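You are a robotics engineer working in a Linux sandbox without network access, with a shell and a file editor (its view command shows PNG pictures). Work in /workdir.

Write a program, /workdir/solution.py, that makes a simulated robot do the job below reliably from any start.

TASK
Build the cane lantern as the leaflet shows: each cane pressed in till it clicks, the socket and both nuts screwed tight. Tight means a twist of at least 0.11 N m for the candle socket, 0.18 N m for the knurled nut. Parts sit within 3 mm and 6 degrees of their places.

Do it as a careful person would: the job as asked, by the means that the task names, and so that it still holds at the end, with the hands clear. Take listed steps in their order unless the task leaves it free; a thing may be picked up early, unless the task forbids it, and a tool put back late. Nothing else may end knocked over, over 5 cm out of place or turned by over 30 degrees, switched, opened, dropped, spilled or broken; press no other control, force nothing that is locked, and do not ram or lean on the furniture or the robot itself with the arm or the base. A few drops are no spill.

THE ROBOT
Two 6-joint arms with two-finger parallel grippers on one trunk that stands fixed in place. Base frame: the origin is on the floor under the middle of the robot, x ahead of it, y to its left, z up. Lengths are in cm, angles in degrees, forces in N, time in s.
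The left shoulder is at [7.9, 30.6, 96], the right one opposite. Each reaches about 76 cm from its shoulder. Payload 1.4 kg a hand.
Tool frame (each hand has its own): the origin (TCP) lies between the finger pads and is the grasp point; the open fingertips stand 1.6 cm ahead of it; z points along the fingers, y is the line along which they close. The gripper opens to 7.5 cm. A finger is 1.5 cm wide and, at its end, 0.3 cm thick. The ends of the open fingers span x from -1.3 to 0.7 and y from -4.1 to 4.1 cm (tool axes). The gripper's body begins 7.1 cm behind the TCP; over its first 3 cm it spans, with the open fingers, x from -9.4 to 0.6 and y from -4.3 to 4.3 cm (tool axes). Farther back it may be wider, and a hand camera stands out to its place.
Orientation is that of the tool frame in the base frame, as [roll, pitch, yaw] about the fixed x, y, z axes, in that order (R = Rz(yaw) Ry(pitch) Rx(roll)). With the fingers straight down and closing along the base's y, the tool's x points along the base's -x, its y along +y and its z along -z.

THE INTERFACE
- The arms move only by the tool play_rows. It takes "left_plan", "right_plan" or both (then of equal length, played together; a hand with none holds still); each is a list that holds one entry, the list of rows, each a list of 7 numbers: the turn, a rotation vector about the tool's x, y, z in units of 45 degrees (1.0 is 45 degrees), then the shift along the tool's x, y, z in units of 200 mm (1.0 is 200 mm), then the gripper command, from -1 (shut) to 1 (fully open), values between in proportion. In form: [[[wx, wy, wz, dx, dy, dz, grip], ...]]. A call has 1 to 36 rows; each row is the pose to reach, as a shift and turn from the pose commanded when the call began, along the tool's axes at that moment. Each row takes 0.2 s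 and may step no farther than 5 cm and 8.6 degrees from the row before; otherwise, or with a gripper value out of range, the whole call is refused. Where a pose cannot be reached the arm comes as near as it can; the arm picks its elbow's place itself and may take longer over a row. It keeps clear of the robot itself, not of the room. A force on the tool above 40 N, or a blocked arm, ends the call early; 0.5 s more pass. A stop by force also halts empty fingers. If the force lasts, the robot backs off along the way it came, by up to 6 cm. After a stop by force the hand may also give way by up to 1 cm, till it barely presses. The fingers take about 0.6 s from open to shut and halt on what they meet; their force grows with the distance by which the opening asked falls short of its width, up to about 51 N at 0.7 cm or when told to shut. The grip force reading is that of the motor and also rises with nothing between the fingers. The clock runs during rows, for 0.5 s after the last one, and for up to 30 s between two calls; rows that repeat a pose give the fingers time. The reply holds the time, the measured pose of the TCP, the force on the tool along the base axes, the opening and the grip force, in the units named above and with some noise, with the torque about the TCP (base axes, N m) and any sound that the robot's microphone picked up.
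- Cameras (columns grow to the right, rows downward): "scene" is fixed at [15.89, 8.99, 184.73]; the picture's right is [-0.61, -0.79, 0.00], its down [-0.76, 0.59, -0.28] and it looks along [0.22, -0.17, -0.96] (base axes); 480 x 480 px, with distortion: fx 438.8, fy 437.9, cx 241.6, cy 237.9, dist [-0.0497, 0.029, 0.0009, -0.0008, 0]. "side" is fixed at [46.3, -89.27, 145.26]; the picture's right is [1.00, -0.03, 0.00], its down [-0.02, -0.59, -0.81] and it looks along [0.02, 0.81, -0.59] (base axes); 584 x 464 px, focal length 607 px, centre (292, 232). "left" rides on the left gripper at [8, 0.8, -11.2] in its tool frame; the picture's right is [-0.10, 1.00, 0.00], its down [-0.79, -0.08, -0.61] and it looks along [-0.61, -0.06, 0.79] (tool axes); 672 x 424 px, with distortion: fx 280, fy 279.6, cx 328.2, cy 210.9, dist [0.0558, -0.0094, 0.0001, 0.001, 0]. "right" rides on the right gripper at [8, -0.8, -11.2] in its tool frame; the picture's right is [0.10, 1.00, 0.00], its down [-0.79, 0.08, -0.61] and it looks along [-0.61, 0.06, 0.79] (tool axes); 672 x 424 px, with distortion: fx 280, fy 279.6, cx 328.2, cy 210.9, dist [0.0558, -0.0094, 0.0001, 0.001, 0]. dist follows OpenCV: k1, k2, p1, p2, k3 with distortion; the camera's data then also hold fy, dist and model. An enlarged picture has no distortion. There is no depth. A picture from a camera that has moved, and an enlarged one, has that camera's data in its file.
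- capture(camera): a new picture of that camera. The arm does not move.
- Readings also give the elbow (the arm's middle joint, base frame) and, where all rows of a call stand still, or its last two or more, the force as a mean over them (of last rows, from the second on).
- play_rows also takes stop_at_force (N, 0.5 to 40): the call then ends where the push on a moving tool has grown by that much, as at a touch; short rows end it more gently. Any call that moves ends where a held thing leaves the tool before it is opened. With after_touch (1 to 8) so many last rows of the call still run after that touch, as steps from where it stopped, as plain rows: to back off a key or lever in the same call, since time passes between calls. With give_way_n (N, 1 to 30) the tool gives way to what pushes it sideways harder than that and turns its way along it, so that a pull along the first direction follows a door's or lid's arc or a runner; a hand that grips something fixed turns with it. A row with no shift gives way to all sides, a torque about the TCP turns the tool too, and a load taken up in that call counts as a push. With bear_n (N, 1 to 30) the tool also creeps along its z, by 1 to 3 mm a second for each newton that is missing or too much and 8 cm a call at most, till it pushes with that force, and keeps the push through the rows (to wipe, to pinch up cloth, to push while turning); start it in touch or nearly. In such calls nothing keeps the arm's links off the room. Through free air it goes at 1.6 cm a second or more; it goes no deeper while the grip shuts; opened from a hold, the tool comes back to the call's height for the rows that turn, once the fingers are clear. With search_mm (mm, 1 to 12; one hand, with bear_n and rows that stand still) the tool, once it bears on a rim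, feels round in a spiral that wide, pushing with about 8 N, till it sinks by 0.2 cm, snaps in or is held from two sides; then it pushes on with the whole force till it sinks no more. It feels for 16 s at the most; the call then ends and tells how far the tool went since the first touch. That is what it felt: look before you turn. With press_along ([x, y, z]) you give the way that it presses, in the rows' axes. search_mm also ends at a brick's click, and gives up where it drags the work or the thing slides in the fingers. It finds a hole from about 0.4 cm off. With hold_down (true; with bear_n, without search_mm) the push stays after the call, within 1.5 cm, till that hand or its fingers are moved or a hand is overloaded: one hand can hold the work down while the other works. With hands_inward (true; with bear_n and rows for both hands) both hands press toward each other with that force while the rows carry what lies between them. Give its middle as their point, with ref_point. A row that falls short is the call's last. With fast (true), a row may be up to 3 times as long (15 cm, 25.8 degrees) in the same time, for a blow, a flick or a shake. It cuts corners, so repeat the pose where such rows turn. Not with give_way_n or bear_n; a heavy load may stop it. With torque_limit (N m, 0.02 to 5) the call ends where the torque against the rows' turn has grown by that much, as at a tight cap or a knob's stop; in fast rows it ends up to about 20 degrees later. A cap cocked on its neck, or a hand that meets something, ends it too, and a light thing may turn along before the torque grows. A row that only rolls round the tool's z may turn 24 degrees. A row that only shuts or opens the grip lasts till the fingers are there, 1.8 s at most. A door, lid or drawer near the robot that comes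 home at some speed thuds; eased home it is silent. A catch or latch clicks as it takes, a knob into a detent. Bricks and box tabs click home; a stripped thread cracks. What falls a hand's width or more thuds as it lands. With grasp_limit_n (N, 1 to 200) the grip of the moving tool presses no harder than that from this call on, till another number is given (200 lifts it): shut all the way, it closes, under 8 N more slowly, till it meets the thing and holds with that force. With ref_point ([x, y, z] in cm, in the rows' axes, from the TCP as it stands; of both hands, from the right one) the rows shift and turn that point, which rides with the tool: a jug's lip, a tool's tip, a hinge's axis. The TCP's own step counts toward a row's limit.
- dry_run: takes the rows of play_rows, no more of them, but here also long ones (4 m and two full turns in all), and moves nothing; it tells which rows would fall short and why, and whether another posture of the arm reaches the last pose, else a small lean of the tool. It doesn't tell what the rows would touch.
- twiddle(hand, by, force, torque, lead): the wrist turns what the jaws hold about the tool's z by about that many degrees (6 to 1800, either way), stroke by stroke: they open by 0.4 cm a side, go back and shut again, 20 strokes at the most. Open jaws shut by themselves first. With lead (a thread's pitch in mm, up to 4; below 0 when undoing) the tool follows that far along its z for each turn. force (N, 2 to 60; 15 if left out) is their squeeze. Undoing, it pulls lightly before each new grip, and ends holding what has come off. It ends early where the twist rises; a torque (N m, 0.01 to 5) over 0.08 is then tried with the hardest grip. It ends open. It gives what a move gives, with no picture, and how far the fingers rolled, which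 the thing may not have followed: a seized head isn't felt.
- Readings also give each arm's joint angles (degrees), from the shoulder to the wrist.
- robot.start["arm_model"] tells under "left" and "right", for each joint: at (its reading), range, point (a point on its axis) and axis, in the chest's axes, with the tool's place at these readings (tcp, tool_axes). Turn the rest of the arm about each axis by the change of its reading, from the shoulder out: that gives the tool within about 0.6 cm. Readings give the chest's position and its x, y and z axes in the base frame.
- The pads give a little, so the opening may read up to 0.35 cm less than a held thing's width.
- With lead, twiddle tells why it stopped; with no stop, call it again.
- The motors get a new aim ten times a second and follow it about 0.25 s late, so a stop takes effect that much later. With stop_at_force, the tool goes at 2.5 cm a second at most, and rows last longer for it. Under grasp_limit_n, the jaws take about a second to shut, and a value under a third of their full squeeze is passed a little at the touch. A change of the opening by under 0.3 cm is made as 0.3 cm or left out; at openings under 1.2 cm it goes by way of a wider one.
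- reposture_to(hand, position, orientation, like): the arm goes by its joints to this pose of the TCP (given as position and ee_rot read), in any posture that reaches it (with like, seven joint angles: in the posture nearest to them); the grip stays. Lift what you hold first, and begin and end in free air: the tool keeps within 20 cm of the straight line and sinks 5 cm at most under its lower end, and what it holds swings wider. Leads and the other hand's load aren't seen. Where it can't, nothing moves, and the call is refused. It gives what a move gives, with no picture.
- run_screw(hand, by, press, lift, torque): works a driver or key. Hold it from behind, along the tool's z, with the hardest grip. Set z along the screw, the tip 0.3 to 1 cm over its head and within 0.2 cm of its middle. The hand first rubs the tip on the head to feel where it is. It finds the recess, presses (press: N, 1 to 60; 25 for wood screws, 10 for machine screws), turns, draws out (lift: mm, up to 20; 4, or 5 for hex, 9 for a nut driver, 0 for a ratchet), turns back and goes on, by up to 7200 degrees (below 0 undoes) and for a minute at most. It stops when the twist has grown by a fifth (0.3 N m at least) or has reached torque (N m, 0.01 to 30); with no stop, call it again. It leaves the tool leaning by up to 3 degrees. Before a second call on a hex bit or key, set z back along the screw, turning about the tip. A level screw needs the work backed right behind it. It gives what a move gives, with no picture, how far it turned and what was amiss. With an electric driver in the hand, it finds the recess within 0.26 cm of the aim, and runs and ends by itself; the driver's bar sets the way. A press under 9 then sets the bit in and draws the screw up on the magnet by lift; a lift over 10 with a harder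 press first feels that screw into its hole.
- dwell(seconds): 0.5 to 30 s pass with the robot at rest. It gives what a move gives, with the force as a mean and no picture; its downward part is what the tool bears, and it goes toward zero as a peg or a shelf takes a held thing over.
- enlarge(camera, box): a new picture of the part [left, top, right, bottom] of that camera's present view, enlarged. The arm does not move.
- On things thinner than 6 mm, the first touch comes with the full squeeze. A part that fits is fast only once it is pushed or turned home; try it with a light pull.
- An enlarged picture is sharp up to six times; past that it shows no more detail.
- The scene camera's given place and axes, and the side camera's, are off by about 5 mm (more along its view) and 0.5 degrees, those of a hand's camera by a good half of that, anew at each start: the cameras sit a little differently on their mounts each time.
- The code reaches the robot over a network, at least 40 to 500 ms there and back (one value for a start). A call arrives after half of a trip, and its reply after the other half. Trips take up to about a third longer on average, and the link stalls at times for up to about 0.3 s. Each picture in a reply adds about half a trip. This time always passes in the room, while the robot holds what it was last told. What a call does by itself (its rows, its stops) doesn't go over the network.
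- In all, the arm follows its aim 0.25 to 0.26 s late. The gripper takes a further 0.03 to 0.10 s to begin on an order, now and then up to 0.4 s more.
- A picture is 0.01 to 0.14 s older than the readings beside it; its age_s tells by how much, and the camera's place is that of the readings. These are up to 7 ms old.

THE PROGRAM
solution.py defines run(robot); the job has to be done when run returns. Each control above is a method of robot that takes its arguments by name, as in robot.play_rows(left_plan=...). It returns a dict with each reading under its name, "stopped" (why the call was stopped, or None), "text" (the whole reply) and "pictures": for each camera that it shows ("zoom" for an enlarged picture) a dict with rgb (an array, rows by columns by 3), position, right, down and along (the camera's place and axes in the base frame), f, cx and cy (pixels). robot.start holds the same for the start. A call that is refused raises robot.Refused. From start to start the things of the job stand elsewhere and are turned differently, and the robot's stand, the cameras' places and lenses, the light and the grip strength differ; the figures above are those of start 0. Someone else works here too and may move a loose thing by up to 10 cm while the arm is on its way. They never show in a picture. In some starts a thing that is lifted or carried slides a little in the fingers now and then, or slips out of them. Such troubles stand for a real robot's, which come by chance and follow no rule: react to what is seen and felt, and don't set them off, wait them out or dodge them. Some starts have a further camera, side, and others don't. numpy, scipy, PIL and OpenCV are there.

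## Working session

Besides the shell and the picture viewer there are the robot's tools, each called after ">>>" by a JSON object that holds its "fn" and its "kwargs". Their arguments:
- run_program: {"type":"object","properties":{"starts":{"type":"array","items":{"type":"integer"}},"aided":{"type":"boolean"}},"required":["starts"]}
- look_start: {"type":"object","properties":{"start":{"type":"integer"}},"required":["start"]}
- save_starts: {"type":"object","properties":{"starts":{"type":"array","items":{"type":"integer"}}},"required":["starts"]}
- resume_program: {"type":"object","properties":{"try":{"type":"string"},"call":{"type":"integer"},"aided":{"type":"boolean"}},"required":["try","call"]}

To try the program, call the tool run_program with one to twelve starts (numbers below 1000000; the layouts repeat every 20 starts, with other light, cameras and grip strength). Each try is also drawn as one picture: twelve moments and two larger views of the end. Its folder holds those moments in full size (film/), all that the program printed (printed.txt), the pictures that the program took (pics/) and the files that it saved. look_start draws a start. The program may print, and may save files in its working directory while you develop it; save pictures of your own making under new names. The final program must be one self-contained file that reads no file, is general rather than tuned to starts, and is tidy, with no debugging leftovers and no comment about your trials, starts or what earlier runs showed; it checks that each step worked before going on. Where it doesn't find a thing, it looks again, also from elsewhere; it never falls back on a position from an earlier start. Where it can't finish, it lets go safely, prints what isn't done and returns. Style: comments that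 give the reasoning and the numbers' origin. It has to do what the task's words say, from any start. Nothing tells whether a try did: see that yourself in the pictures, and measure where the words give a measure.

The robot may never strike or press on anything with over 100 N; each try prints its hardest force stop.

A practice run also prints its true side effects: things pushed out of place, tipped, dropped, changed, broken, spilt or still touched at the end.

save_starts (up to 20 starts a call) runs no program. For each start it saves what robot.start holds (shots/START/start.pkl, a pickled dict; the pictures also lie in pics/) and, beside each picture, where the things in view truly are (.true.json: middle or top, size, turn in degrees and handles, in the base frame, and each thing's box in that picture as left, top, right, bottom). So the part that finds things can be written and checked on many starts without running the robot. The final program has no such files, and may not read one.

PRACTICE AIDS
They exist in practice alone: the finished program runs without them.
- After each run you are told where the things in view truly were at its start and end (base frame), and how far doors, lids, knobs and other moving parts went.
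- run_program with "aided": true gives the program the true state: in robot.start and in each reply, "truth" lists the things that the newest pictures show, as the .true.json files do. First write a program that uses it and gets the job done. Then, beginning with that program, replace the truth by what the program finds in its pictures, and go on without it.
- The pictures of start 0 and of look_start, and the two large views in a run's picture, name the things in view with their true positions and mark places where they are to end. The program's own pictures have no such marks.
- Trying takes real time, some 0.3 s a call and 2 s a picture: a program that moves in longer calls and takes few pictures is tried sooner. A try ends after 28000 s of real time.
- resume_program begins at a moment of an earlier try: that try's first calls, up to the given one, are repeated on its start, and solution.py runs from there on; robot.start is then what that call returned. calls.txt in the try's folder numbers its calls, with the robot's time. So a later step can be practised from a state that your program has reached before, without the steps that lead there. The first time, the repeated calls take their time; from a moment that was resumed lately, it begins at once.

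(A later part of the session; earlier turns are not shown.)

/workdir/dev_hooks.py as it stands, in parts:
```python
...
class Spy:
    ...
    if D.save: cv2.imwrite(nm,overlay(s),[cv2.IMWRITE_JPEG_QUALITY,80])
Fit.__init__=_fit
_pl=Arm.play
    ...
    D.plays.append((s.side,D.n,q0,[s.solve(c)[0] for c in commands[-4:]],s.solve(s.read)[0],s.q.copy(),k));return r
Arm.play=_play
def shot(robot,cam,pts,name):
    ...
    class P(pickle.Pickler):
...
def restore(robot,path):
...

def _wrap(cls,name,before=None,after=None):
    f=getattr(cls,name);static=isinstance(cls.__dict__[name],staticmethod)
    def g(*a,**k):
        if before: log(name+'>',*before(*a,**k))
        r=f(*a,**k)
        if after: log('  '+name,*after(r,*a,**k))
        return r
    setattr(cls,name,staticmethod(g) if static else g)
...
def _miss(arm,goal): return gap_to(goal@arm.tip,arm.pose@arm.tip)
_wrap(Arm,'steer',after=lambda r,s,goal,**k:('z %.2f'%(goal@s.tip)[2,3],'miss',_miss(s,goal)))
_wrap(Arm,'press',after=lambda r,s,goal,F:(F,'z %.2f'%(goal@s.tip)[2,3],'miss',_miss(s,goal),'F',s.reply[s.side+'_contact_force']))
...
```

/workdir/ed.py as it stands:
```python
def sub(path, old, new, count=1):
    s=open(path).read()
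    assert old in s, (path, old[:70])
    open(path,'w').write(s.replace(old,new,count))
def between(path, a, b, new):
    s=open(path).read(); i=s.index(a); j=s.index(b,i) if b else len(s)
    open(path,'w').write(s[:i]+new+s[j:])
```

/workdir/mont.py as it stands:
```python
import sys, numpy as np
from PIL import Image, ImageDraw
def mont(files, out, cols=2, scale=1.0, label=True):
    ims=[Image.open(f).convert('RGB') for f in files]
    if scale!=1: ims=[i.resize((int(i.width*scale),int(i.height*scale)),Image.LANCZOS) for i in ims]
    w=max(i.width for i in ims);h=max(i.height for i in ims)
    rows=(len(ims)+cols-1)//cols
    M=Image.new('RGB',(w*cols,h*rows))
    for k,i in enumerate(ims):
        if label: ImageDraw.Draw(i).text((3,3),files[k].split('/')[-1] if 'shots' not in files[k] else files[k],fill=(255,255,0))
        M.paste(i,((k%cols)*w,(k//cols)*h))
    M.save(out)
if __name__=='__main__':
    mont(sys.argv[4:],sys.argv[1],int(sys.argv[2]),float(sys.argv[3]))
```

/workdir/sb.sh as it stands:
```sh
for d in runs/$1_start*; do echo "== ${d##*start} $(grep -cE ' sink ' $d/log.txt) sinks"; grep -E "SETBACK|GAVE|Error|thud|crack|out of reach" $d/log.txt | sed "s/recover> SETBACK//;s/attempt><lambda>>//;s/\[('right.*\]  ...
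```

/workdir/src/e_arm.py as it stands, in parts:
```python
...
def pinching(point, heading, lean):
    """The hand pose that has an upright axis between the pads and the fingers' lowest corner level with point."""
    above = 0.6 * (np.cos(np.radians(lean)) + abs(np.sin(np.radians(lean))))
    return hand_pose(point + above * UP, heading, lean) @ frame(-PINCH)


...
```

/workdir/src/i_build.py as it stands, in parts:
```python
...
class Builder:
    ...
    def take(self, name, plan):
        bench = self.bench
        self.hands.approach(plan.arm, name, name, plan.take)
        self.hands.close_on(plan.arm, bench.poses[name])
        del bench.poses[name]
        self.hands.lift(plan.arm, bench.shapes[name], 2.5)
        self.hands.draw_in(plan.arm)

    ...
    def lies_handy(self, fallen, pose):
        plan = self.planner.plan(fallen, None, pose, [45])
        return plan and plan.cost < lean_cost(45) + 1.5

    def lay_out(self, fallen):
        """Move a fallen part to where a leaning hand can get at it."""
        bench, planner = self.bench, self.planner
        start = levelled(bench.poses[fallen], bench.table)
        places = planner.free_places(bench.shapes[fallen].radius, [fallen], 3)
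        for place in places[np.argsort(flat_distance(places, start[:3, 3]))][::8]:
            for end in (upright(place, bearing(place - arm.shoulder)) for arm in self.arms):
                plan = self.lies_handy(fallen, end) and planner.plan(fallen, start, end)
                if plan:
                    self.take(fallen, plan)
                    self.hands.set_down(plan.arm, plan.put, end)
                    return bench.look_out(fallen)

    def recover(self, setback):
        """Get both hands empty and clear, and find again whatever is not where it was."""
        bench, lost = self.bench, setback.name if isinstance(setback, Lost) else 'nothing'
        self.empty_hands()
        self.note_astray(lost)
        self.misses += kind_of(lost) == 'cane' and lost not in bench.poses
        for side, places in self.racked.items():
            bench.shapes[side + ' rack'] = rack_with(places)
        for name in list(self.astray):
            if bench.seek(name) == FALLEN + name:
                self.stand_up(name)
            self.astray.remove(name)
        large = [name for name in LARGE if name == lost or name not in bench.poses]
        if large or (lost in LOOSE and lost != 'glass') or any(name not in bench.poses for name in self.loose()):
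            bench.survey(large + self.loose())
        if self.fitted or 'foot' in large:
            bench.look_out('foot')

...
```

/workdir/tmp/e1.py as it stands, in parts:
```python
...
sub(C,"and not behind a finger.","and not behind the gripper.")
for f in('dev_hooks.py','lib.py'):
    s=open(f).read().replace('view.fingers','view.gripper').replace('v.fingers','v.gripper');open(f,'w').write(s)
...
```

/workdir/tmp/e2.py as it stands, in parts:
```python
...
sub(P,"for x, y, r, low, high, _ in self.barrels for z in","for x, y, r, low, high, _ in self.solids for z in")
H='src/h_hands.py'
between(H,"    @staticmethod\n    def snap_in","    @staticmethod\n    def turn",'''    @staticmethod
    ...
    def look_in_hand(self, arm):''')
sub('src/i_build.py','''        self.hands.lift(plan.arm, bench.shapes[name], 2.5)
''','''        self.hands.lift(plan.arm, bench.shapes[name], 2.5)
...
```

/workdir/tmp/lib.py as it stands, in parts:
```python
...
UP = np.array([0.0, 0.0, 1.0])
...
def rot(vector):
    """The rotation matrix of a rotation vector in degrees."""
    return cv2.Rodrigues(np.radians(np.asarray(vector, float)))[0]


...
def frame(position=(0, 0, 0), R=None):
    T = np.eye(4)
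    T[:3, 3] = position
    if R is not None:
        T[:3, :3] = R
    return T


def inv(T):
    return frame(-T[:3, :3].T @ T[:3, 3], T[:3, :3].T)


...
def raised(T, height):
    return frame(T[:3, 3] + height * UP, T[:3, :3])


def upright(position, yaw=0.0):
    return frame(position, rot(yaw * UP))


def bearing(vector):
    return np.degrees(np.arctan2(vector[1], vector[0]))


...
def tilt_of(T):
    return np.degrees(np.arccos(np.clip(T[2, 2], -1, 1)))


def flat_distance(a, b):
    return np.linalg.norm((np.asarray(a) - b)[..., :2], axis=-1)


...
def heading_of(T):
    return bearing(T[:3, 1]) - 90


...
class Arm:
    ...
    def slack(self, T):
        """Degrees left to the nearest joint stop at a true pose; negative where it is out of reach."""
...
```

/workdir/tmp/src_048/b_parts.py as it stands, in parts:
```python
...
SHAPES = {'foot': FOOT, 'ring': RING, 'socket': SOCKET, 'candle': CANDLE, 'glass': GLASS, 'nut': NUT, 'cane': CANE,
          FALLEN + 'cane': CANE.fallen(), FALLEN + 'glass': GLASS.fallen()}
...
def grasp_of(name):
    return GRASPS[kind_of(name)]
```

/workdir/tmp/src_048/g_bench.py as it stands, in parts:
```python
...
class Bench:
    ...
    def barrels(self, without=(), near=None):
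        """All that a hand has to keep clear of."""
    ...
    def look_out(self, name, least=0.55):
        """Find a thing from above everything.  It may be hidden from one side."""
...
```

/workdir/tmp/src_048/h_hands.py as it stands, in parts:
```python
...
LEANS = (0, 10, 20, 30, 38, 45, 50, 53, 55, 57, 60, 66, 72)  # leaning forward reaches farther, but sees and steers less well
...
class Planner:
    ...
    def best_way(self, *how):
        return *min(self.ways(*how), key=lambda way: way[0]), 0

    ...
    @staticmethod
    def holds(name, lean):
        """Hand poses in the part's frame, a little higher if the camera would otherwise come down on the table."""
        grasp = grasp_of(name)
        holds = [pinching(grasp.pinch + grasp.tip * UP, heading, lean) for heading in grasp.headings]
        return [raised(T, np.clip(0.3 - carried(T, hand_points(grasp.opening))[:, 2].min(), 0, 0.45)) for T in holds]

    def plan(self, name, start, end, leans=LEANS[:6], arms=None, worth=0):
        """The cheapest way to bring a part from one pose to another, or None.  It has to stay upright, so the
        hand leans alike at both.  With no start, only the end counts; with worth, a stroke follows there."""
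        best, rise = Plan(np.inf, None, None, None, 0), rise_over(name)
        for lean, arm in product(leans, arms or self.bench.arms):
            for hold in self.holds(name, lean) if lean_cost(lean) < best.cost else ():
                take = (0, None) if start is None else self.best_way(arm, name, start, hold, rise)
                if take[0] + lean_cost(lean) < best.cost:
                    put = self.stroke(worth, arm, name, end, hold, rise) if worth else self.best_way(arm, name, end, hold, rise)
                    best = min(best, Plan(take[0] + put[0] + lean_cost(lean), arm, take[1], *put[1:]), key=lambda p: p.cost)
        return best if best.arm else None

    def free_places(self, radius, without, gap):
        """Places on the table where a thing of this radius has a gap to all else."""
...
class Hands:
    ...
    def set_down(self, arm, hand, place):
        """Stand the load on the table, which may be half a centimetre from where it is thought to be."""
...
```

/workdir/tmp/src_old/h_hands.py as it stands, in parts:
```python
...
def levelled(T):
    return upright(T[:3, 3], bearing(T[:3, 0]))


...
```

```bash
cd /workdir && cat lib.py x19.py; ls runs/048_start130 | grep -v "^f0" | head -40; tail -30 runs/048_start130/log.txt | cut -c1-220
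```

```text
import glob,pickle,sys,time,json,os
for _f in sorted(glob.glob('/workdir/src/[a-x]_*.py')): exec(compile(open(_f).read(),_f,'exec'))
np.set_printoptions(precision=2,suppress=True,linewidth=160)
def overlay(fit,im=None):
    im=fit.view.rgb[...,::-1].copy() if im is None else im
    for c in fit.view.gripper:
        p=fit.view.project(c);cv2.polylines(im,[np.int32(p[ConvexHull(p).vertices])],True,(255,128,0),1)
    if hasattr(fit,'on_edge'):
      for p,o in zip(fit.pixels,fit.on_edge): cv2.circle(im,tuple(np.int32(p*16)),12,(0,255,0) if o else (0,0,255),-1,cv2.LINE_AA,4)
    return im
class FakeRobot:
    def __init__(s,st): s.start=st
def scatter(series,xr,yr,title='',size=(440,300)):
    im=np.full((size[1],size[0],3),255,np.uint8);X=lambda x:int((x-xr[0])/(xr[1]-xr[0])*size[0]);Y=lambda y:int((yr[1]-y)/(yr[1]-yr[0])*size[1])
    cv2.line(im,(0,Y(0)),(size[0],Y(0)),(150,)*3);cv2.line(im,(X(0),0),(X(0),size[1]),(150,)*3);cv2.rectangle(im,(0,0),(size[0]-1,size[1]-1),(0,0,0))
    for (xs,ys),c in zip(series,[(255,0,0),(0,0,255),(0,160,0),(0,0,0)]):
        for x,y in zip(xs,ys): cv2.circle(im,(X(x),Y(y)),2,c,-1)
    cv2.putText(im,'%s x%s y%s'%(title,xr,yr),(4,14),0,.45,(0,0,0));return im
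def loadpic(base):
    p=json.load(open(base+'.json'));p['rgb']=cv2.imread(base+'.png')[...,::-1].copy();return p
def scene_set(run,n):
    d='/workdir/runs/%s/pics/'%run
    return [View(loadpic(d+'%03d_scene'%n))]+[View(loadpic(d+'%03d_zoom'%k)) for k in range(n+1,n+9)]
@dev_run
def run(robot):
    B=resume(robot,'044_start114',10);drive(robot,B,11,11)
after_0180.pkl
after_0289.pkl
after_0350.pkl
after_0399.pkl
calls.txt
ck_00.pkl
ck_01.pkl
ck_02.pkl
ck_03.pkl
ck_04.pkl
film
film.png
log.txt
pics
plays.pkl
printed.txt
solution.py
[484 992s]    fit f0484_139.jpg r2.8 sup 0.42 n 159 step [ 0.06 -0.21  0.34  0.08 -0.02 -0.01]
[484 992s]    fit f0484_140.jpg r2.8 sup 0.38 n 159 step [ 0.23 -0.16 -0.07 -0.    0.    0.  ]
[486 998s]    fit f0486_141.jpg r2.8 sup 0.36 n 159 step [-0.36 -2.19  0.12  0.04  0.    0.  ]
[486 998s]    fit f0486_142.jpg r2.8 sup 0.36 n 159 step [-0.08 -0.12  0.59 -0.02 -0.01 -0.  ]
[486 998s]    fit f0486_143.jpg r2.8 sup 0.39 n 159 step [-0.17 -0.14  0.1   0.02  0.03  0.  ]
[487 998s]   TRUTH foot [34.8, 7.2] z74.0 y-1.0 t0; candle [34.8, 7.2] z77.2 y123.0 t0; glass [69.0, -25.2] z72.9 y-29.0 t90; ring [67.7, 27.3] z74.0 y96.0 t0; socket [34.8, 7.2] z75.8 y144.0 t0
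[487 998s]   found {'fallen-glass': (68.2, -25.1)}
[489 1003s]    fit f0489_144.jpg r5.2 sup 0.83 n 150 step [  0.45  -1.22  -0.6   -0.    -0.05 -13.08]
[489 1003s]   spot fallen-glass [ 69.45 -24.98  73.4 ] yaw 61.9 tilt 0.1 TRUE [69.0, -25.2] z[72.9, 80.6] yaw -29.0 tilt 90
[489 1003s]   seek glass -> fallen-glass
[489 1003s] stand_up> glass
[489 1003s] lay_out> fallen-glass
[489 1003s] recover> SETBACK Setback('the fallen-glass cannot be picked up') [('right', None, 3.74, None), ('left', None, 7.49, None)] attempt>recover>stand_up>
[499 1028s]   scene_views
[500 1028s]   TRUTH foot [34.8, 7.2] z74.0 y-1.0 t0; candle [34.8, 7.2] z77.2 y123.0 t0; glass [69.0, -25.2] z72.9 y-29.0 t90; ring [67.7, 27.3] z74.0 y96.0 t0; socket [34.8, 7.2] z75.8 y144.0 t0
[500 1028s]   found {'glass': (69.1, -24.2)}
[502 1036s]    fit f0502_145.jpg r2.8 sup 0.35 n 152 step [1.5  0.36 0.46 0.01 0.01 0.  ]
[502 1036s]    fit f0502_146.jpg r2.8 sup 0.36 n 159 step [ 0.09  0.35  0.13 -0.04  0.01  0.  ]
[502 1036s]    fit f0502_147.jpg r2.8 sup 0.38 n 159 step [ 0.09 -0.08 -0.07  0.02 -0.01  0.  ]
[504 1042s]    fit f0504_148.jpg r2.8 sup 0.40 n 153 step [-0.62 -2.44  0.16  0.03 -0.02  0.  ]
[504 1042s]    fit f0504_149.jpg r2.8 sup 0.35 n 154 step [ 0.19  0.29  0.38  0.05  0.07 -0.  ]
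[504 1042s]    fit f0504_150.jpg r2.8 sup 0.41 n 154 step [-0.16 -0.19  0.25  0.01  0.   -0.  ]
[505 1042s]   TRUTH foot [34.8, 7.2] z74.0 y-1.0 t0; candle [34.8, 7.2] z77.2 y123.0 t0; glass [69.0, -25.2] z72.9 y-29.0 t90; ring [67.7, 27.3] z74.0 y96.0 t0; socket [34.8, 7.2] z75.8 y144.0 t0
[505 1042s]   found {'fallen-glass': (68.2, -25.1)}
[507 1048s]    fit f0507_151.jpg r5.2 sup 0.83 n 148 step [  0.4   -1.2   -0.56  -0.    -0.04 -12.99]
[507 1048s]   spot fallen-glass [ 69.42 -25.03  73.44] yaw 62.0 tilt 0.0 TRUE [69.0, -25.2] z[72.9, 80.6] yaw -29.0 tilt 90
[507 1048s]   seek glass -> fallen-glass
[507 1048s] stand_up> glass
[507 1048s] lay_out> fallen-glass
[507 1048s] GAVE UP 5 the glass the fallen-glass cannot be picked up
```

```bash
cd /workdir && for s in 123 136 138 122; do echo == $s; grep -E "=== STEP|  sink |SETBACK|lay_down|stand_up|lay_out|seek " runs/048_start$s/log.txt | sed 's/^\[\([0-9]*\) [0-9]*s\]/\1/' | awk '/=== STEP/{printf "\n%s", $0; next} /sink/{printf " %s", $NF; next} {printf "\n    %s", substr($0,1,110)}' | awk 'NF>7 || /^    /' ; done
```

```text
== 123
68 === STEP 1 standing the foot ready
    77 recover> SETBACK Lost('the ring is not where it was') [('right', None, 7.5, None), ('left', None, 4.61, Non
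111 === STEP 2 starting the socket 0.78 0.78 0.75 0.78 0.79 0.77 0.76 0.77 0.78 0.74 0.28
    655 recover> SETBACK Setback('a move was cut short') [('right', 'cane 2', 0.0, None), ('left', None, 3.79, Non
    672   seek cane 2 -> fallen-cane 2
    672 stand_up> cane 2
    672 lay_out> fallen-cane 2
    726   stand_up cane 2 [ 47.24 -20.68  73.95] yaw -79.3 tilt 0.0 -0.06
    778 lay_down> cane 2
    790   lay_down None [ 47.35 -26.33  82.25] None
    790 recover> SETBACK Setback('a cane did not click') [('right', None, 2.16, None), ('left', None, 3.79, None)]
    808   seek cane 2 -> fallen-cane 2
    808 stand_up> cane 2
    808 lay_out> fallen-cane 2
    861   stand_up cane 2 [ 41.19 -29.77  73.95] yaw -82.7 tilt 0.0 -0.03
    913 lay_down> cane 2
    925   lay_down None [ 40.97 -35.45  82.58] None
    925 recover> SETBACK Setback('a cane did not click') [('right', None, 2.16, None), ('left', None, 3.79, None)]
    943   seek cane 2 -> fallen-cane 2
    943 stand_up> cane 2
    943 lay_out> fallen-cane 2
    997   stand_up cane 2 [ 48.33 -25.83  73.95] yaw 97.5 tilt 0.0 0.05
1286 === STEP 19 starting nut 1 0.96 0.97 0.76
1502 === STEP 21 starting nut 2 0.94 0.76
== 136
68 === STEP 1 standing the foot ready
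93 === STEP 2 starting the socket 0.81 0.32
234 === STEP 4 the candle 1.68 0.10
386 === STEP 8 cane 3 1.16 0.11
702 === STEP 17 cane 12 1.21 0.14
783 === STEP 19 starting nut 1 0.91 0.91 0.92 0.93 0.94 0.92 0.92 0.95 0.91 0.71
    1149 recover> SETBACK Setback('the nut 2 has shifted, so its grasp is planned anew') [('right', None, 4.03, No 0.94 0.94 0.94 0.97 0.73
== 138
64 === STEP 1 standing the foot ready
89 === STEP 2 starting the socket 0.33
801 === STEP 17 cane 12 1.23 1.26 1.25 0.17
901 === STEP 19 starting nut 1 0.92 0.94 0.97 0.93 0.91 0.92 0.95 0.94 0.94 0.92 0.89 0.78
1228 === STEP 21 starting nut 2 0.93 0.92 0.76
== 122
68 === STEP 1 standing the foot ready
118 === STEP 2 starting the socket 0.45
    311 recover> SETBACK Lost('the candle is not where it was') [('right', None, 3.76, None), ('left', None, 4.19, 0.17
873 === STEP 19 starting nut 1 0.73
1119 === STEP 21 starting nut 2 0.92 0.90 0.92 0.93 0.89 0.91 0.92 0.90 0.76
```

```bash
cd /workdir && cat > t49.py <<'E'
from lib import *
exec(open('dev_hooks.py').read().split("_wrap(Arm,'steer'")[0].split("def _wrap")[0].replace("Fit.__init__=_fit","").replace("Arm.play=_play",""))
E
sed -n 1,30p t23.py; grep -n "def " t4[4-8].py | head; head -20 t48.py
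```

```text
from lib import *
L=pickle.load(open('tmp/layouts.pkl','rb'));st=pickle.load(open('shots/0/start.pkl','rb'))
def mk(k):
    B=Builder(FakeRobot(st));b=B.bench;P,top,grid,b.others=L[k];b.poses=dict(P)
    tv=TopView.__new__(TopView);tv.top=top;tv.grid=grid;tv.table=74;tv.eye=np.array([15.9,9,184.7]);tv.likely=np.min([flat_distance(grid,a.shoulder) for a in B.arms],0)<76;b.top_view=tv
    b.look_out=lambda n:None
    out=[]
    def d(p,n): return '%s:%s%d/%.1f'%(n[0]+n[-1],p.arm.side[0],round(180-tilt_of(p.take)),p.cost)+('a%d'%p.angle if p.angle else '')
    def take(name,plan): out.append(d(plan,name));plan.arm.name=name;del b.poses[name]
    def set_down(arm,put,place): b.poses[arm.name]=place;out.append('->(%.0f,%.0f,%.0f)'%(*place[:2,3],bearing(place[:,0])))
    B.take=take;B.hands.set_down=set_down
    return B,out
for k in map(int,sys.argv[1:]):
    t=time.time();B,out=mk(k);b=B.bench
    try:
        B.place_foot();out.append('|')
        for n in('socket','candle','glass'):
            s=B.seat_of(n);B.fetch(n,s);B.note_fitted(n,s)
        B.halves=B.share_out_holes();out.append('|')
        for arm in B.arms:
            side=arm.side;rack=side+' rack'
            for i in range(6):
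                free = [k for k in B.halves[side] if 'cane %d' % k not in B.fitted]
                station = max(free, key=lambda k: flat_distance(B.on_lantern(STATIONS[k])[:3, 3], arm.shoulder))
                name, seat, place = 'cane %d' % station, B.seat_of('cane', station), min(B.racked[side])
                start = levelled(b.poses[rack], b.table) @ frame(RACK_PLACES[place])
                p = B.planner.plan(name, start, B.on_lantern(seat), arms=[arm]);out.append('%d/%.0f'%(round(180-tilt_of(p.take)),p.cost) if p else 'NONE')
                B.racked[side].remove(place);b.shapes[rack] = rack_with(B.racked[side]);B.note_fitted(name,seat)
        out.append('|')
        def fit(n,st_=None):
t44.py:9:    def best(self,score,least,shape,height=1.2,_b=TopView.best):
t46.py:3:exec(open('dev_hooks.py').read().split("CLS=")[1].split("def dev_run")[0].join(["CLS=",""]));
exec(open('t23.py').read().split("for k in map")[0])
rng=np.random.default_rng(int(sys.argv[1]))
for k in map(int,sys.argv[1:]):
    B,out=mk(k);b=B.bench;res=[]
    for n in LOOSE:
        if n=='ring': continue
        T0=b.poses[n].copy();r=SHAPES[kind_of(n)].radius
        free=B.planner.free_places(r,[n],1.5);d=flat_distance(free,T0[:3,3]);free=free[(d>4)&(d<10)]
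        for p in free[rng.permutation(len(free))[:3]]:
            b.poses[n]=upright(p)
            if not B.planner.plan(n,None,b.poses[n],LEANS):
                o=b.others;b.others=[];ok=B.planner.plan(n,None,b.poses[n],LEANS);b.others=o
                br=b.barrels([n]);gap=(flat_distance(br[:,:3],p)-br[:,2]).min()-r
                res.append('%s(%.0f,%.0f) far%.0f gap%.1f %s'%(n,*p[:2],flat_distance(p,b.nearest_arm(p).shoulder),gap,'OTHERS' if ok else ''))
        b.poses[n]=T0
    print(k,res,flush=True)
```

```bash
cd /workdir && awk '/^\[6[4-9][0-9] |^\[[7-9][0-9][0-9] |^\[10[0-3][0-9] /' runs/048_start123/log.txt | grep -vE " steer |   fit |stand_off|carry|scene_views|found" | sed 's/TRUTH.*socket [^;]*;/TRUTH/' | cut -c1-190 | head -150
```

```text
[641 1072s]   grip (2.2,) width 2.24
[643 1074s]   after cane 1 TRUE [31.3, 3.5] z[74.6, 82.8] yaw -55.0 tilt 0 TRUE [36.4, 7.0] z[74.0, 84.0] yaw 9.0 tilt 0
[643 1074s] CHECKPOINT 10 call 643
[643 1074s] === STEP 11 cane 6
[643 1074s] approach> right cane 2 [ 52.95 -38.92  82.73] heading -14 lean 10
[646 1082s]   spot right rack [ 43.53 -39.06  73.94] yaw 0.8 tilt 0.5 
[652 1090s]   grip (0, 200) width 0.76
[653 1092s] lower_into> right cane 2 [32.66  1.5  82.73] heading 62 lean 10
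[654 1095s]    play_rows {'stopped': 'stopped in row 7 (right hand): the held thing left the tool; the commanded pose is now the measured one', 'stopped in row 7 (right hand)': 'the held thi
[655 1096s] recover> SETBACK Setback('a move was cut short') [('right', 'cane 2', 0.0, None), ('left', None, 3.79, None)] attempt>fit_cane>lower_into>travel>_move>move>run_rows>
[656 1096s]   grip (0,) width 0.0
[657 1098s]   grip (2.2,) width 2.2
[669 1104s]   TRUTH foot [36.4, 7.0] z74.0 y9.0 t0; candle [36.3, 7.1] z77.2 y105.0 t0; glass [36.3, 7.1] z75.8 y155.0 t0; ring [53.8, 10.4] z74.0 y-82.0 t0; socket [36.4, 7.0] z75.8 y-52.0 
[670 1104s]   TRUTH foot [36.4, 7.0] z74.0 y9.0 t0; candle [36.3, 7.1] z77.2 y105.0 t0; glass [36.3, 7.1] z75.8 y155.0 t0; ring [53.8, 10.4] z74.0 y-82.0 t0; socket [36.4, 7.0] z75.8 y-52.0 
[672 1114s]   spot fallen-cane 2 [ 54.43 -27.66  74.06] yaw 66.4 tilt 0.0 TRUE [38.7, 1.3] z[74.6, 82.8] yaw 29.0 tilt 0
[672 1114s]   seek cane 2 -> fallen-cane 2
[672 1114s] stand_up> cane 2
[672 1114s] lay_out> fallen-cane 2
[672 1114s] approach> right fallen-cane 2 [ 53.55 -29.67  75.85] heading 66 lean 0
[675 1120s]   spot fallen-cane 2 [ 54.37 -27.65  73.9 ] yaw 66.4 tilt 0.0 TRUE [38.7, 1.3] z[74.6, 82.8] yaw 29.0 tilt 0
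[685 1131s]   grip (0, 200) width 0.76
[689 1138s]   look_in_hand fallen-cane 2 sup 0.82 [ 54.44 -27.68  75.97] yaw 2.8 tilt 0.6 pinch [-0.02  0.02  1.44] mid 0.04 TRUE [38.7, 1.3] z[74.6, 82.8] yaw 29.0 tilt 0
[696 1146s]   grip (2.6,) width 2.56
[699 1153s]   spot fallen-cane 2 [ 54.75 -27.59  73.96] yaw 3.2 tilt 0.0 TRUE [38.7, 1.3] z[74.6, 82.8] yaw 29.0 tilt 0
[699 1153s] approach> right fallen-cane 2 [ 51.85 -27.76  75.8 ] heading 3 lean 45
[702 1160s]   spot fallen-cane 2 [ 54.78 -27.37  73.5 ] yaw 3.0 tilt 0.1 TRUE [38.7, 1.3] z[74.6, 82.8] yaw 29.0 tilt 0
[711 1171s]   grip (0, 200) width 0.74
[716 1182s]   look_in_hand cane 2 sup 0.00 [ 47.28 -20.73  75.93] yaw -78.7 tilt 0.7 pinch [0.5  0.04 1.21] mid 0.04 TRUE [38.7, 1.3] z[74.6, 82.8] yaw 29.0 tilt 0
[725 1192s]   grip (2.2,) width 2.24
[726 1194s]   stand_up cane 2 [ 47.24 -20.68  73.95] yaw -79.3 tilt 0.0
[729 1205s]   spot foot [35.78  7.27 73.96] yaw -170.8 tilt 0.0 TRUE [36.4, 7.0] z[74.0, 84.0] yaw 9.0 tilt 0
[732 1219s]   spot cane 2 [ 47.38 -20.54  73.84] yaw -79.3 tilt 0.1 TRUE [38.7, 1.3] z[74.6, 82.8] yaw 29.0 tilt 0
[732 1219s] approach> right cane 2 [ 47.38 -20.54  82.05] heading 11 lean 0
[735 1228s]   spot cane 2 [ 47.45 -20.43  73.78] yaw -79.3 tilt 0.4 TRUE [38.7, 1.3] z[74.6, 82.8] yaw 29.0 tilt 0
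[741 1235s]   grip (0, 200) width 0.76
[742 1237s] lower_into> right cane 2 [32.75  1.87 82.65] heading 62 lean 0
[744 1241s]   look_in_hand cane 2 sup 1.00 [44.83 -7.07 76.85] yaw -28.5 tilt 0.3 pinch [-0.06  0.04  1.49] mid 0.04 TRUE [38.7, 1.3] z[74.6, 82.8] yaw 29.0 tilt 0
[745 1241s]   spot foot [35.68  7.12 73.83] yaw -170.6 tilt 0.0 TRUE [36.4, 7.0] z[74.0, 84.0] yaw 9.0 tilt 0
[748 1247s]   spot foot [35.64  7.14 74.02] yaw -170.9 tilt 0.1 TRUE [36.4, 7.0] z[74.0, 84.0] yaw 9.0 tilt 0
[751 1249s]   spot foot [35.67  7.18 74.02] yaw -170.9 tilt 0.1 TRUE [36.4, 7.0] z[74.0, 84.0] yaw 9.0 tilt 0
[758 1257s]   sink cane 2 -0.06
[758 1257s]   lower_into height -0.06
[759 1259s]   press 9 z 74.62 miss [-0.05 -0.06 -0.22 -0.12  0.06  0.1 ] F [-0.5, -1.6, 7.4]
[760 1260s]   press 13 z 74.62 miss [-0.07 -0.05 -0.26 -0.25  0.01  0.1 ] F [0.8, 1.7, 13.0]
[761 1262s]   press 16 z 74.62 miss [-0.09 -0.08 -0.33 -0.34  0.06  0.1 ] F [-1.7, -1.8, 16.1]
[762 1264s]   press 19 z 74.62 miss [-0.08 -0.09 -0.37 -0.34  0.06  0.1 ] F [2.3, 1.5, 19.0]
[764 1268s]   grip (2.2,) width 2.16
[765 1269s]   grip (0,) width 0.76
[766 1271s]   press 13 z 74.62 miss [ 0.03 -0.07 -0.37 -0.3  -0.07  0.  ] F [2.2, 3.2, 13.3]
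[767 1273s]   press 16 z 74.62 miss [ 0.   -0.08 -0.43 -0.3  -0.07  0.1 ] F [-0.7, 0.2, 14.1]
[768 1274s]   press 19 z 74.62 miss [-0.01 -0.07 -0.47 -0.35 -0.16  0.2 ] F [0.8, 1.6, 18.6]
[769 1276s]   press 23 z 74.62 miss [-0.06 -0.06 -0.55 -0.43 -0.12  0.2 ] F [0.6, 0.5, 21.8]
[771 1280s]   grip (2.2,) width 2.16
[772 1282s]   grip (0,) width 0.76
[773 1284s]   press 16 z 74.62 miss [-0.   -0.12 -0.46 -0.52 -0.07  0.1 ] F [-1.9, 0.0, 15.5]
[774 1286s]   press 23 z 74.62 miss [-0.01 -0.14 -0.54 -0.53 -0.29  0.19] F [0.3, 1.4, 21.5]
[775 1288s]   press 28 z 74.62 miss [-0.24 -0.43 -0.82 -1.18  0.17  0.41] F [-0.1, 0.7, 26.1]
[777 1293s]   grip (2.2,) width 2.16
[778 1294s]   grip (0,) width 0.76
[778 1294s] lay_down> cane 2
[789 1314s]   grip (2.2,) width 2.16
[790 1316s]   lay_down None [ 47.35 -26.33  82.25] None
[790 1316s] recover> SETBACK Setback('a cane did not click') [('right', None, 2.16, None), ('left', None, 3.79, None)] attempt>fit_cane>
[801 1321s]   TRUTH foot [36.4, 7.0] z74.0 y9.0 t0; candle [36.3, 7.1] z77.2 y105.0 t0; glass [36.3, 7.1] z75.8 y155.0 t0; ring [53.8, 10.4] z74.0 y-82.0 t0; socket [36.4, 7.0] z75.8 y-52.0 
[806 1337s]   TRUTH foot [36.4, 7.0] z74.0 y9.0 t0; candle [36.3, 7.1] z77.2 y105.0 t0; glass [36.3, 7.1] z75.8 y155.0 t0; ring [53.8, 10.4] z74.0 y-82.0 t0; socket [36.4, 7.0] z75.8 y-52.0 
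[808 1345s]   spot fallen-cane 2 [ 47.64 -25.1   74.  ] yaw 91.7 tilt 0.0 TRUE [38.7, 1.3] z[74.6, 82.8] yaw 29.0 tilt 0
[808 1345s]   seek cane 2 -> fallen-cane 2
[808 1345s] stand_up> cane 2
[808 1345s] lay_out> fallen-cane 2
[808 1345s] approach> right fallen-cane 2 [ 47.7  -27.3   75.85] heading -268 lean 0
[811 1351s]   spot fallen-cane 2 [ 47.6  -25.06  74.02] yaw 91.9 tilt 0.0 TRUE [38.7, 1.3] z[74.6, 82.8] yaw 29.0 tilt 0
[821 1362s]   grip (0, 200) width 0.76
[825 1372s]   look_in_hand fallen-cane 2 sup 0.95 [ 47.44 -24.75  76.1 ] yaw -52.7 tilt 0.6 pinch [-0.07  0.02  1.41] mid 0.04 TRUE [38.7, 1.3] z[74.6, 82.8] yaw 29.0 tilt 0
[832 1380s]   grip (2.6,) width 2.56
[835 1389s]   spot fallen-cane 2 [ 47.44 -24.99  74.  ] yaw -52.8 tilt 0.0 TRUE [38.7, 1.3] z[74.6, 82.8] yaw 29.0 tilt 0
[835 1389s] approach> right fallen-cane 2 [ 45.68 -22.67  75.8 ] heading -53 lean 45
[838 1398s]   spot fallen-cane 2 [ 47.25 -24.77  73.88] yaw -53.1 tilt 0.1 TRUE [38.7, 1.3] z[74.6, 82.8] yaw 29.0 tilt 0
[848 1409s]   grip (0, 200) width 0.74
[853 1420s]   look_in_hand cane 2 sup 0.00 [ 41.24 -29.87  75.93] yaw -82.7 tilt 0.4 pinch [0.42 0.04 1.08] mid 0.04 TRUE [36.0, 0.8] z[74.6, 82.8] yaw -7.0 tilt 0
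[860 1428s]   grip (2.2,) width 2.24
[861 1430s]   stand_up cane 2 [ 41.19 -29.77  73.95] yaw -82.7 tilt 0.0
[864 1441s]   spot foot [35.81  7.22 73.96] yaw -170.7 tilt 0.0 TRUE [36.4, 7.0] z[74.0, 84.0] yaw 9.0 tilt 0
[867 1454s]   spot cane 2 [ 41.34 -29.58  73.97] yaw -82.7 tilt 0.1 TRUE [36.0, 0.8] z[74.6, 82.8] yaw -7.0 tilt 0
[867 1454s] approach> right cane 2 [ 41.34 -29.58  82.05] heading -0 lean 0
[870 1463s]   spot cane 2 [ 41.42 -29.65  73.94] yaw -82.7 tilt 0.6 TRUE [36.0, 0.8] z[74.6, 82.8] yaw -7.0 tilt 0
[876 1470s]   grip (0, 200) width 0.74
[877 1472s] lower_into> right cane 2 [32.77  1.82 82.65] heading 62 lean 0
[879 1476s]   look_in_hand cane 2 sup 1.00 [44.79 -7.05 76.82] yaw -21.0 tilt 0.3 pinch [-0.04  0.05  1.64] mid 0.05 TRUE [38.7, 1.3] z[74.6, 82.8] yaw 29.0 tilt 0
[880 1476s]   spot foot [35.63  7.09 73.82] yaw -170.6 tilt 0.0 TRUE [36.4, 7.0] z[74.0, 84.0] yaw 9.0 tilt 0
[883 1482s]   spot foot [35.66  7.11 74.05] yaw -170.8 tilt 0.1 TRUE [36.4, 7.0] z[74.0, 84.0] yaw 9.0 tilt 0
[886 1485s]   spot foot [35.69  7.17 74.01] yaw -170.9 tilt 0.1 TRUE [36.4, 7.0] z[74.0, 84.0] yaw 9.0 tilt 0
[893 1493s]   sink cane 2 -0.03
[893 1493s]   lower_into height -0.03
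[894 1495s]   press 9 z 74.61 miss [-0.04 -0.06 -0.18 -0.37  0.03  0.15] F [-2.1, -1.4, 8.7]
[895 1496s]   press 13 z 74.61 miss [-0.02 -0.08 -0.24 -0.37  0.03  0.05] F [1.8, 1.6, 13.7]
[896 1498s]   press 16 z 74.61 miss [-0.05 -0.11 -0.33 -0.37  0.03  0.05] F [-0.9, -0.3, 14.7]
[897 1500s]   press 19 z 74.61 miss [-0.07 -0.09 -0.37 -0.42 -0.06  0.15] F [0.2, 0.1, 18.0]
[899 1504s]   grip (2.2,) width 2.25
[900 1505s]   grip (0,) width 0.76
[901 1507s]   press 13 z 74.61 miss [-0.01 -0.08 -0.26 -0.33 -0.11  0.15] F [1.8, 1.0, 13.3]
[902 1509s]   press 16 z 74.61 miss [-0.02 -0.1  -0.31 -0.42 -0.06  0.15] F [-1.7, -0.9, 15.7]
[903 1510s]   press 19 z 74.61 miss [ 0.01 -0.1  -0.35 -0.42 -0.06  0.15] F [-0.2, 1.0, 19.0]
[904 1512s]   press 23 z 74.61 miss [-0.04 -0.13 -0.43 -0.56 -0.1   0.15] F [1.1, 1.0, 21.9]
[906 1516s]   grip (2.2,) width 2.16
[907 1518s]   grip (0,) width 0.76
[908 1520s]   press 16 z 74.61 miss [-0.01 -0.11 -0.41 -0.42 -0.05  0.25] F [-1.3, -0.3, 14.9]
[909 1522s]   press 23 z 74.61 miss [-0.08 -0.1  -0.51 -0.47 -0.14  0.35] F [0.6, 0.7, 21.8]
[910 1524s]   press 28 z 74.61 miss [-0.21 -0.34 -0.7  -0.95 -0.    0.45] F [-0.7, 0.4, 27.0]
[912 1529s]   grip (2.2,) width 2.16
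[913 1530s]   grip (0,) width 0.76
[913 1530s] lay_down> cane 2
[924 1551s]   grip (2.2,) width 2.16
[925 1553s]   lay_down None [ 40.97 -35.45  82.58] None
[925 1553s] recover> SETBACK Setback('a cane did not click') [('right', None, 2.16, None), ('left', None, 3.79, None)] attempt>fit_cane>
[936 1557s]   TRUTH foot [36.4, 7.0] z74.0 y9.0 t0; candle [36.3, 7.0] z77.2 y105.0 t0; glass [36.3, 7.0] z75.8 y155.0 t0; ring [53.8, 10.4] z74.0 y-82.0 t0; socket [36.4, 7.0] z75.8 y-52.0 
[941 1573s]   TRUTH foot [36.4, 7.0] z74.0 y9.0 t0; candle [36.3, 7.0] z77.2 y105.0 t0; glass [36.3, 7.0] z75.8 y155.0 t0; ring [53.8, 10.4] z74.0 y-82.0 t0; socket [36.4, 7.0] z75.8 y-52.0 
[943 1581s]   spot fallen-cane 2 [ 41.22 -31.47  74.07] yaw 88.6 tilt 0.0 TRUE [36.0, 0.8] z[74.6, 82.8] yaw -7.0 tilt 0
[943 1581s]   seek cane 2 -> fallen-cane 2
[943 1581s] stand_up> cane 2
[943 1581s] lay_out> fallen-cane 2
[943 1581s] approach> right fallen-cane 2 [ 41.27 -29.27  75.85] heading -91 lean 0
[946 1591s]   spot fallen-cane 2 [ 41.17 -31.73  74.01] yaw 88.5 tilt 0.0 TRUE [36.0, 0.8] z[74.6, 82.8] yaw -7.0 tilt 0
[956 1603s]   grip (0, 200) width 0.76
[960 1609s]   look_in_hand fallen-cane 2 sup 0.53 [ 41.36 -29.76  75.97] yaw 120.2 tilt 0.2 pinch [0.03 0.05 1.44] mid 0.05 TRUE [36.0, 0.8] z[74.6, 82.8] yaw -7.0 tilt 0
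[967 1617s]   grip (2.6,) width 2.56
[970 1626s]   spot fallen-cane 2 [ 41.08 -29.6   74.2 ] yaw 120.5 tilt 0.0 TRUE [36.0, 0.8] z[74.6, 82.8] yaw -7.0 tilt 0
[970 1626s] approach> right fallen-cane 2 [ 39.6 -27.1  75.8] heading -59 lean 45
[973 1635s]   spot fallen-cane 2 [ 41.25 -29.78  74.06] yaw 120.0 tilt 0.0 TRUE [36.0, 0.8] z[74.6, 82.8] yaw -7.0 tilt 0
[983 1646s]   grip (0, 200) width 0.74
[988 1659s]   look_in_hand cane 2 sup 0.00 [ 48.37 -25.78  76.02] yaw 97.6 tilt 0.2 pinch [0.37 0.04 1.04] mid 0.05 TRUE [38.7, 1.2] z[74.6, 82.8] yaw 29.0 tilt 0
[996 1668s]   grip (2.2,) width 2.24
[997 1670s]   stand_up cane 2 [ 48.33 -25.83  73.95] yaw 97.5 tilt 0.0
[1000 1684s]   spot foot [35.82  7.22 73.96] yaw -170.8 tilt 0.0 TRUE [36.4, 7.0] z[74.0, 84.0] yaw 9.0 tilt 0
[1003 1697s]   spot cane 2 [ 48.5  -25.99  73.85] yaw 97.5 tilt 0.1 TRUE [38.7, 1.2] z[74.6, 82.8] yaw 29.0 tilt 0
[1003 1697s] approach> right cane 2 [ 48.5  -25.99  82.05] heading 8 lean 0
[1006 1706s]   spot cane 2 [ 48.55 -25.95  73.83] yaw 97.5 tilt 0.5 TRUE [38.7, 1.2] z[74.6, 82.8] yaw 29.0 tilt 0
[1012 1714s]   grip (0, 200) width 0.76
[1013 1716s] lower_into> right cane 2 [32.78  1.82 82.65] heading 62 lean 0
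[1015 1720s]   look_in_hand cane 2 sup 1.00 [45.04 -4.02 76.85] yaw 151.4 tilt 0.4 pinch [-0.06  0.05  1.49] mid 0.05 TRUE [41.0, 2.8] z[74.6, 82.8] yaw 17.0 tilt 0
[1016 1720s]   spot foot [35.7   7.09 73.82] yaw -170.5 tilt 0.1 TRUE [36.4, 7.0] z[74.0, 84.0] yaw 9.0 tilt 0
[1020 1729s]   spot foot [35.61  7.14 74.05] yaw -170.7 tilt 0.1 TRUE [36.4, 7.0] z[74.0, 84.0] yaw 9.0 tilt 0
[1023 1731s]   spot foot [35.65  7.19 74.04] yaw -170.8 tilt 0.1 TRUE [36.4, 7.0] z[74.0, 84.0] yaw 9.0 tilt 0
[1030 1739s]   sink cane 2 0.05
[1030 1739s]   lower_into height 0.05
[1031 1741s]   press 9 z 74.63 miss [-0.09 -0.06 -0.08 -0.19 -0.32  0.18] F [-1.1, -1.1, 9.2]
[1032 1742s]   press 13 z 74.63 miss [-0.08 -0.1  -0.15 -0.46 -0.18  0.19] F [-1.1, -1.1, 12.6]
[1033 1744s]    play_rows {'heard': 'snap'}
[1033 1744s]   press 16 z 74.63 miss [-0.07 -0.13 -0.28 -0.46 -0.17  0.19] F [0.0, -0.6, 15.8]
[1035 1748s]   grip (2.2,) width 2.16
[1037 1750s]   after cane 2 TRUE [31.3, 3.4] z[74.6, 82.8] yaw -55.0 tilt 0 TRUE [36.4, 7.0] z[74.0, 84.0] yaw 9.0 tilt 0
```

```bash
cd /workdir && cat > t49.py <<'E'
from lib import *
exec("CLS="+open('dev_hooks.py').read().split("CLS=")[1].split("def dev_run")[0])
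class D: pass
B=restore(None,'runs/048_start130/ck_04.pkl');b=B.bench;P=B.planner
print(b.table,[a.shoulder for a in B.arms])
del b.poses['glass'];n='fallen-glass';b.shapes[n]=SHAPES[n]
T=b.poses[n]=upright([69.4,-25,b.table],62)
br=b.barrels([n],near=T[:3,3]);print(br[np.argsort(flat_distance(br[:,:3],T[:3,3]))[:4]])
arm=B.arms[0]
for s in (0,15,25,-15,-25):
  row=[]
  for lean in (0,10,20,30,38,45,50,55,60,66):
    h=P.holds(n,lean)[0];ax=frame([0,0,2.78]);h=ax@frame(R=rot([s,0,0]))@inv(ax)@h
    hs=[T@upright(0,y)@h for y in (0,180)]
    row.append('%.0f/%.0f:%.1f'%(*[arm.slack(raised(x,5.7)) for x in hs],P.best_way(arm,n,T,h,5.7)[0]))
  print(s,*row)
E
python3 t49.py
```

```text
74.00278893073188 [array([  6.01, -30.01,  91.9 ]), array([ 6.01, 29.99, 91.9 ])]
[[ 72.  -25.    1.   74.   84. ]
 [ 73.5 -23.5   1.   74.   84. ]
 [ 73.5 -22.    1.   74.   84. ]
 [ 75.  -25.    1.   74.   84. ]]
0 -11/-8:inf -9/-10:inf -7/-11:inf -5/-12:inf -4/-13:inf -3/-14:inf -2/-14:inf -1/-15:inf -10/-16:inf 14/-17:inf
15 -14/-4:inf -13/-6:inf -12/-9:inf -10/-11:inf -9/-12:inf -7/-13:inf -6/-13:inf -5/-14:inf -4/-15:inf -3/-16:inf
25 -15/-1:inf -14/-4:inf -13/-7:inf -13/-11:inf -12/-12:inf -10/-13:inf -9/-14:inf -7/-14:inf -6/-15:inf -4/-16:inf
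-15 -7/-10:inf -4/-12:inf -2/-13:inf -0/-14:inf 14/-15:6.8 24/-16:2.8 29/-17:2.5 34/-18:2.4 37/-18:3.5 31/-19:inf
-25 -4/-12:inf -1/-14:inf 14/-15:inf 31/-16:inf 39/-17:3.9 44/-18:3.5 46/-19:3.2 45/-20:2.9 40/-20:3.5 34/-21:inf
```

```bash
cd /workdir && ls runs/048_start130/f0417* && python3 mont.py tmp/m.png 2 1.0 runs/048_start130/f0417_114.jpg runs/048_start130/film/$(ls runs/048_start130/film | tail -1) 2>&1 | tail -1; ls runs/048_start130/film
```

```text
runs/048_start130/f0417_114.jpg
00_0s.png
01_57s.png
02_104s.png
03_207s.png
04_330s.png
05_509s.png
06_707s.png
07_852s.png
08_898s.png
09_955s.png
10_998s.png
11_1071s.png
```

View /workdir/tmp/m.png

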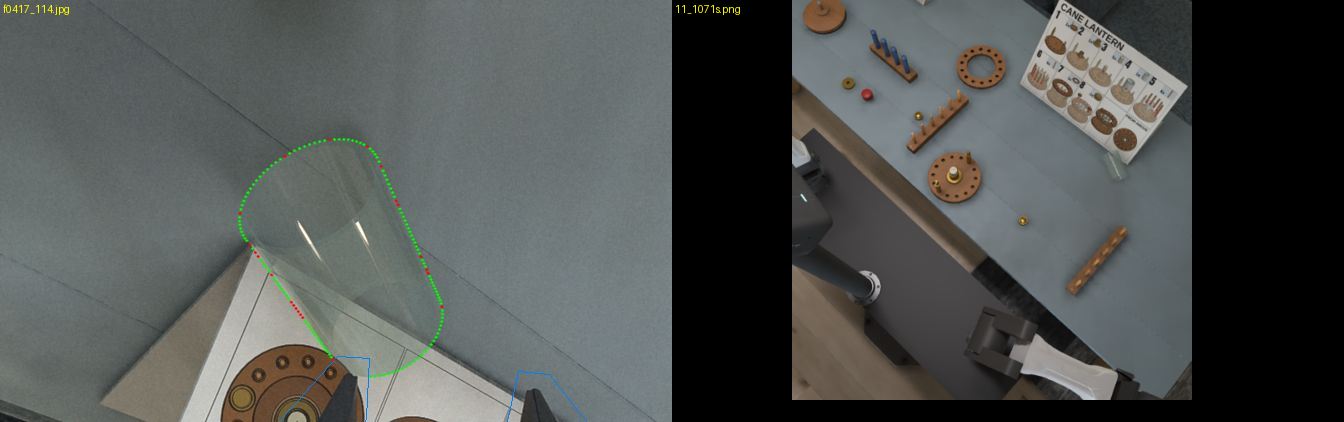

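View /workdir/start0/pics/000_side.png

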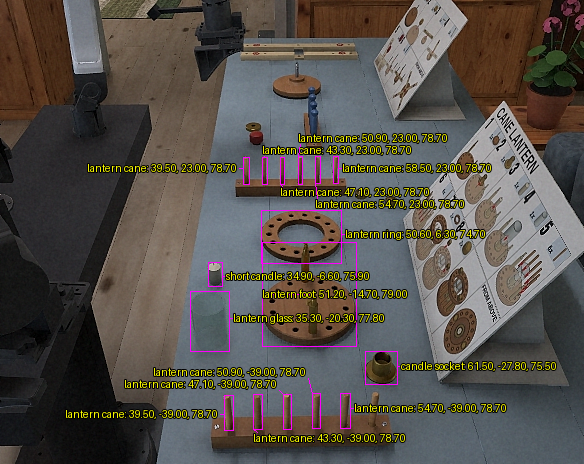

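```bash
cd /workdir && for d in runs/0{31,32,36,40,44,48}_start*; do awk -v d=${d#runs/} '/held thing left/{f=1;t=$2} f&&/SETBACK/{match($0,/\(.(right|left)., .[a-z0-9 -]+., /); print d, t, substr($0,RSTART,RLENGTH), $NF; f=0}' $d/log.txt; done | sed 's/attempt>//;s/<lambda>>//g;s/_move>move>run_rows>//' | cut -c1-150; ls -d runs/0{31,32,36,40,44,48}_start* | wc -l
```

```text
032_start39 2429s] ('right', None,  tighten>
036_start60 181s] ('right', None,  place_foot><genexpr>>shift>set_down>travel>move>run_rows>
036_start60 895s] ('right', 'cane 2',  fit_cane>lower_into>look_ahead>travel>move>run_rows>
036_start62 173s] ('right', 'nut 2',  place_foot><genexpr>>shift>take>lift>move>run_rows>
036_start78 1737s] ('right', None,  fit_nut>fit>fetch>shift>take>close_on>
040_start87 187s] ('right', 'foot',  place_foot>set_down>travel>
044_start104 230s] ('right', 'socket',  fit>lower_into>travel>
044_start104 2396s] ('right', None,  fit_nut>fit>fetch>shift>set_down>travel>
044_start113 189s] ('right', None,  fit>fetch>take>lift>
044_start116 2181s] ('right', None,  fit_nut>fit>fetch>shift>set_down>travel>
044_start118 1470s] ('right', None,  fit_nut>fit>fetch>shift>set_down>travel>
048_start121 693s] ('right', 'cane 5',  fit_cane>lower_into>travel>
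048_start123 1095s] ('right', 'cane 2',  fit_cane>lower_into>travel>
048_start130 794s] ('right', None,  fit>lower_into>line_up>come_over>travel>
048_start134 1927s] ('right', None,  fit_nut>fit>fetch>shift>take>lift>
72
```

```bash
cd /workdir && python3 - <<'E'
from ed import *
sub('src/h_hands.py','''    def holds(name, lean):
        """Hand poses in the part's frame, a little higher if the camera would otherwise come down on the table."""
        grasp = grasp_of(name)
        holds = [pinching(grasp.pinch + grasp.tip * UP, heading, lean) for heading in grasp.headings]
''','''    def holds(name, lean, slant=0):
        """Hand poses in the part's frame, a little higher if the camera would otherwise come down on the table.
        A slant tips the hand sideways, round a part that lies along x."""
        grasp = grasp_of(name)
        tips = frame(grasp.pinch + grasp.tip * UP, rot([slant, 0, 0]))
        holds = [tips @ pinching(np.zeros(3), heading, lean) for heading in grasp.headings]
''')
sub('src/h_hands.py','def plan(self, name, start, end, leans=LEANS[:6], arms=None, worth=0):','def plan(self, name, start, end, leans=LEANS[:6], arms=None, worth=0, slant=0):')
sub('src/h_hands.py','for hold in self.holds(name, lean) if','for hold in self.holds(name, lean, slant) if')
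between('src/i_build.py','    def lay_out(self, fallen):','    def recover(','''    def lay_out(self, fallen):
        """Move a fallen part to where a leaning hand can get at it.

        One that lies across the arm's direction is reached from farther at a slant; the thin cane allows none.
        """
        bench, planner = self.bench, self.planner
        start = levelled(bench.poses[fallen], bench.table)
        slants = [slant for slant in ((0, 15, -15, 25, -25) if grasp_of(fallen).tip else (0,))
                  if planner.plan(fallen, None, start, LEANS, slant=slant)]
        places = planner.free_places(bench.shapes[fallen].radius, [fallen], 3)
        for slant, place, arm in product(slants, places[np.argsort(flat_distance(places, start[:3, 3]))][::8], self.arms):
            end = upright(place, bearing(place - arm.shoulder))
            plan = self.lies_handy(fallen, end) and planner.plan(fallen, start, end, LEANS, slant=slant)
            if plan:
                self.take(fallen, plan)
                self.hands.set_down(plan.arm, plan.put, end)
                return bench.look_out(fallen)

''')
E
cat > t49.py <<'E'
from lib import *
exec("CLS="+open('dev_hooks.py').read().split("CLS=")[1].split("def dev_run")[0])
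class D: pass
B=restore(None,'runs/048_start130/ck_04.pkl');b=B.bench;P=B.planner
del b.poses['glass'];n='fallen-glass';b.shapes[n]=SHAPES[n]
T=b.poses[n]=upright([69.4,-25,b.table],62)
B.take=lambda n,p:print('take',p.cost,p.arm.side,p.take[:3,3],heading_of(p.take),180-tilt_of(p.take),'y',p.take[:3,1])
B.hands.set_down=lambda a,h,e:print('put',fm(e));b.look_out=lambda n:0
fm=lambda T:(T[:3,3],bearing(T[:3,0]))
t=time.time();B.lay_out(n);print(time.time()-t)
rng=np.random.default_rng(0);free=P.free_places(2.8,[n],0.5);c=np.zeros(3)
for p in free[rng.permutation(len(free))[:60]]:
    if abs(p[1])>45: continue
    T=b.poses[n]=upright(p,rng.uniform(0,180))
    c+=[1,bool(P.plan(n,None,T)),any(P.plan(n,None,T,LEANS,slant=s) for s in (0,15,-15,25,-25))]
print(c)
E
python3 t49.py; grep -n "^399\|^40[0-2]\|^ *39[5-9]\|^ *40[0-3]" runs/048_start130/calls.txt | cut -c1-160
```

```text
take 7.488532243884247 right [ 68.15 -26.49  77.41] 62.0 46.92048285812905 y [-0.85  0.45 -0.26]
put (array([ 62.65, -24.9 ,  74.  ]), np.float64(5.151732687081644))
1.5849792957305908
[55. 45. 54.]
395:395 795.1 s reposture_to
396:396 796.2 s play_rows
397:397 797.6 s play_rows
398:398 800.1 s play_rows
399:399 800.2 s enlarge
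400:400 805.9 s play_rows
401:401 806.0 s capture
402:402 806.2 s enlarge
403:403 806.4 s enlarge
```

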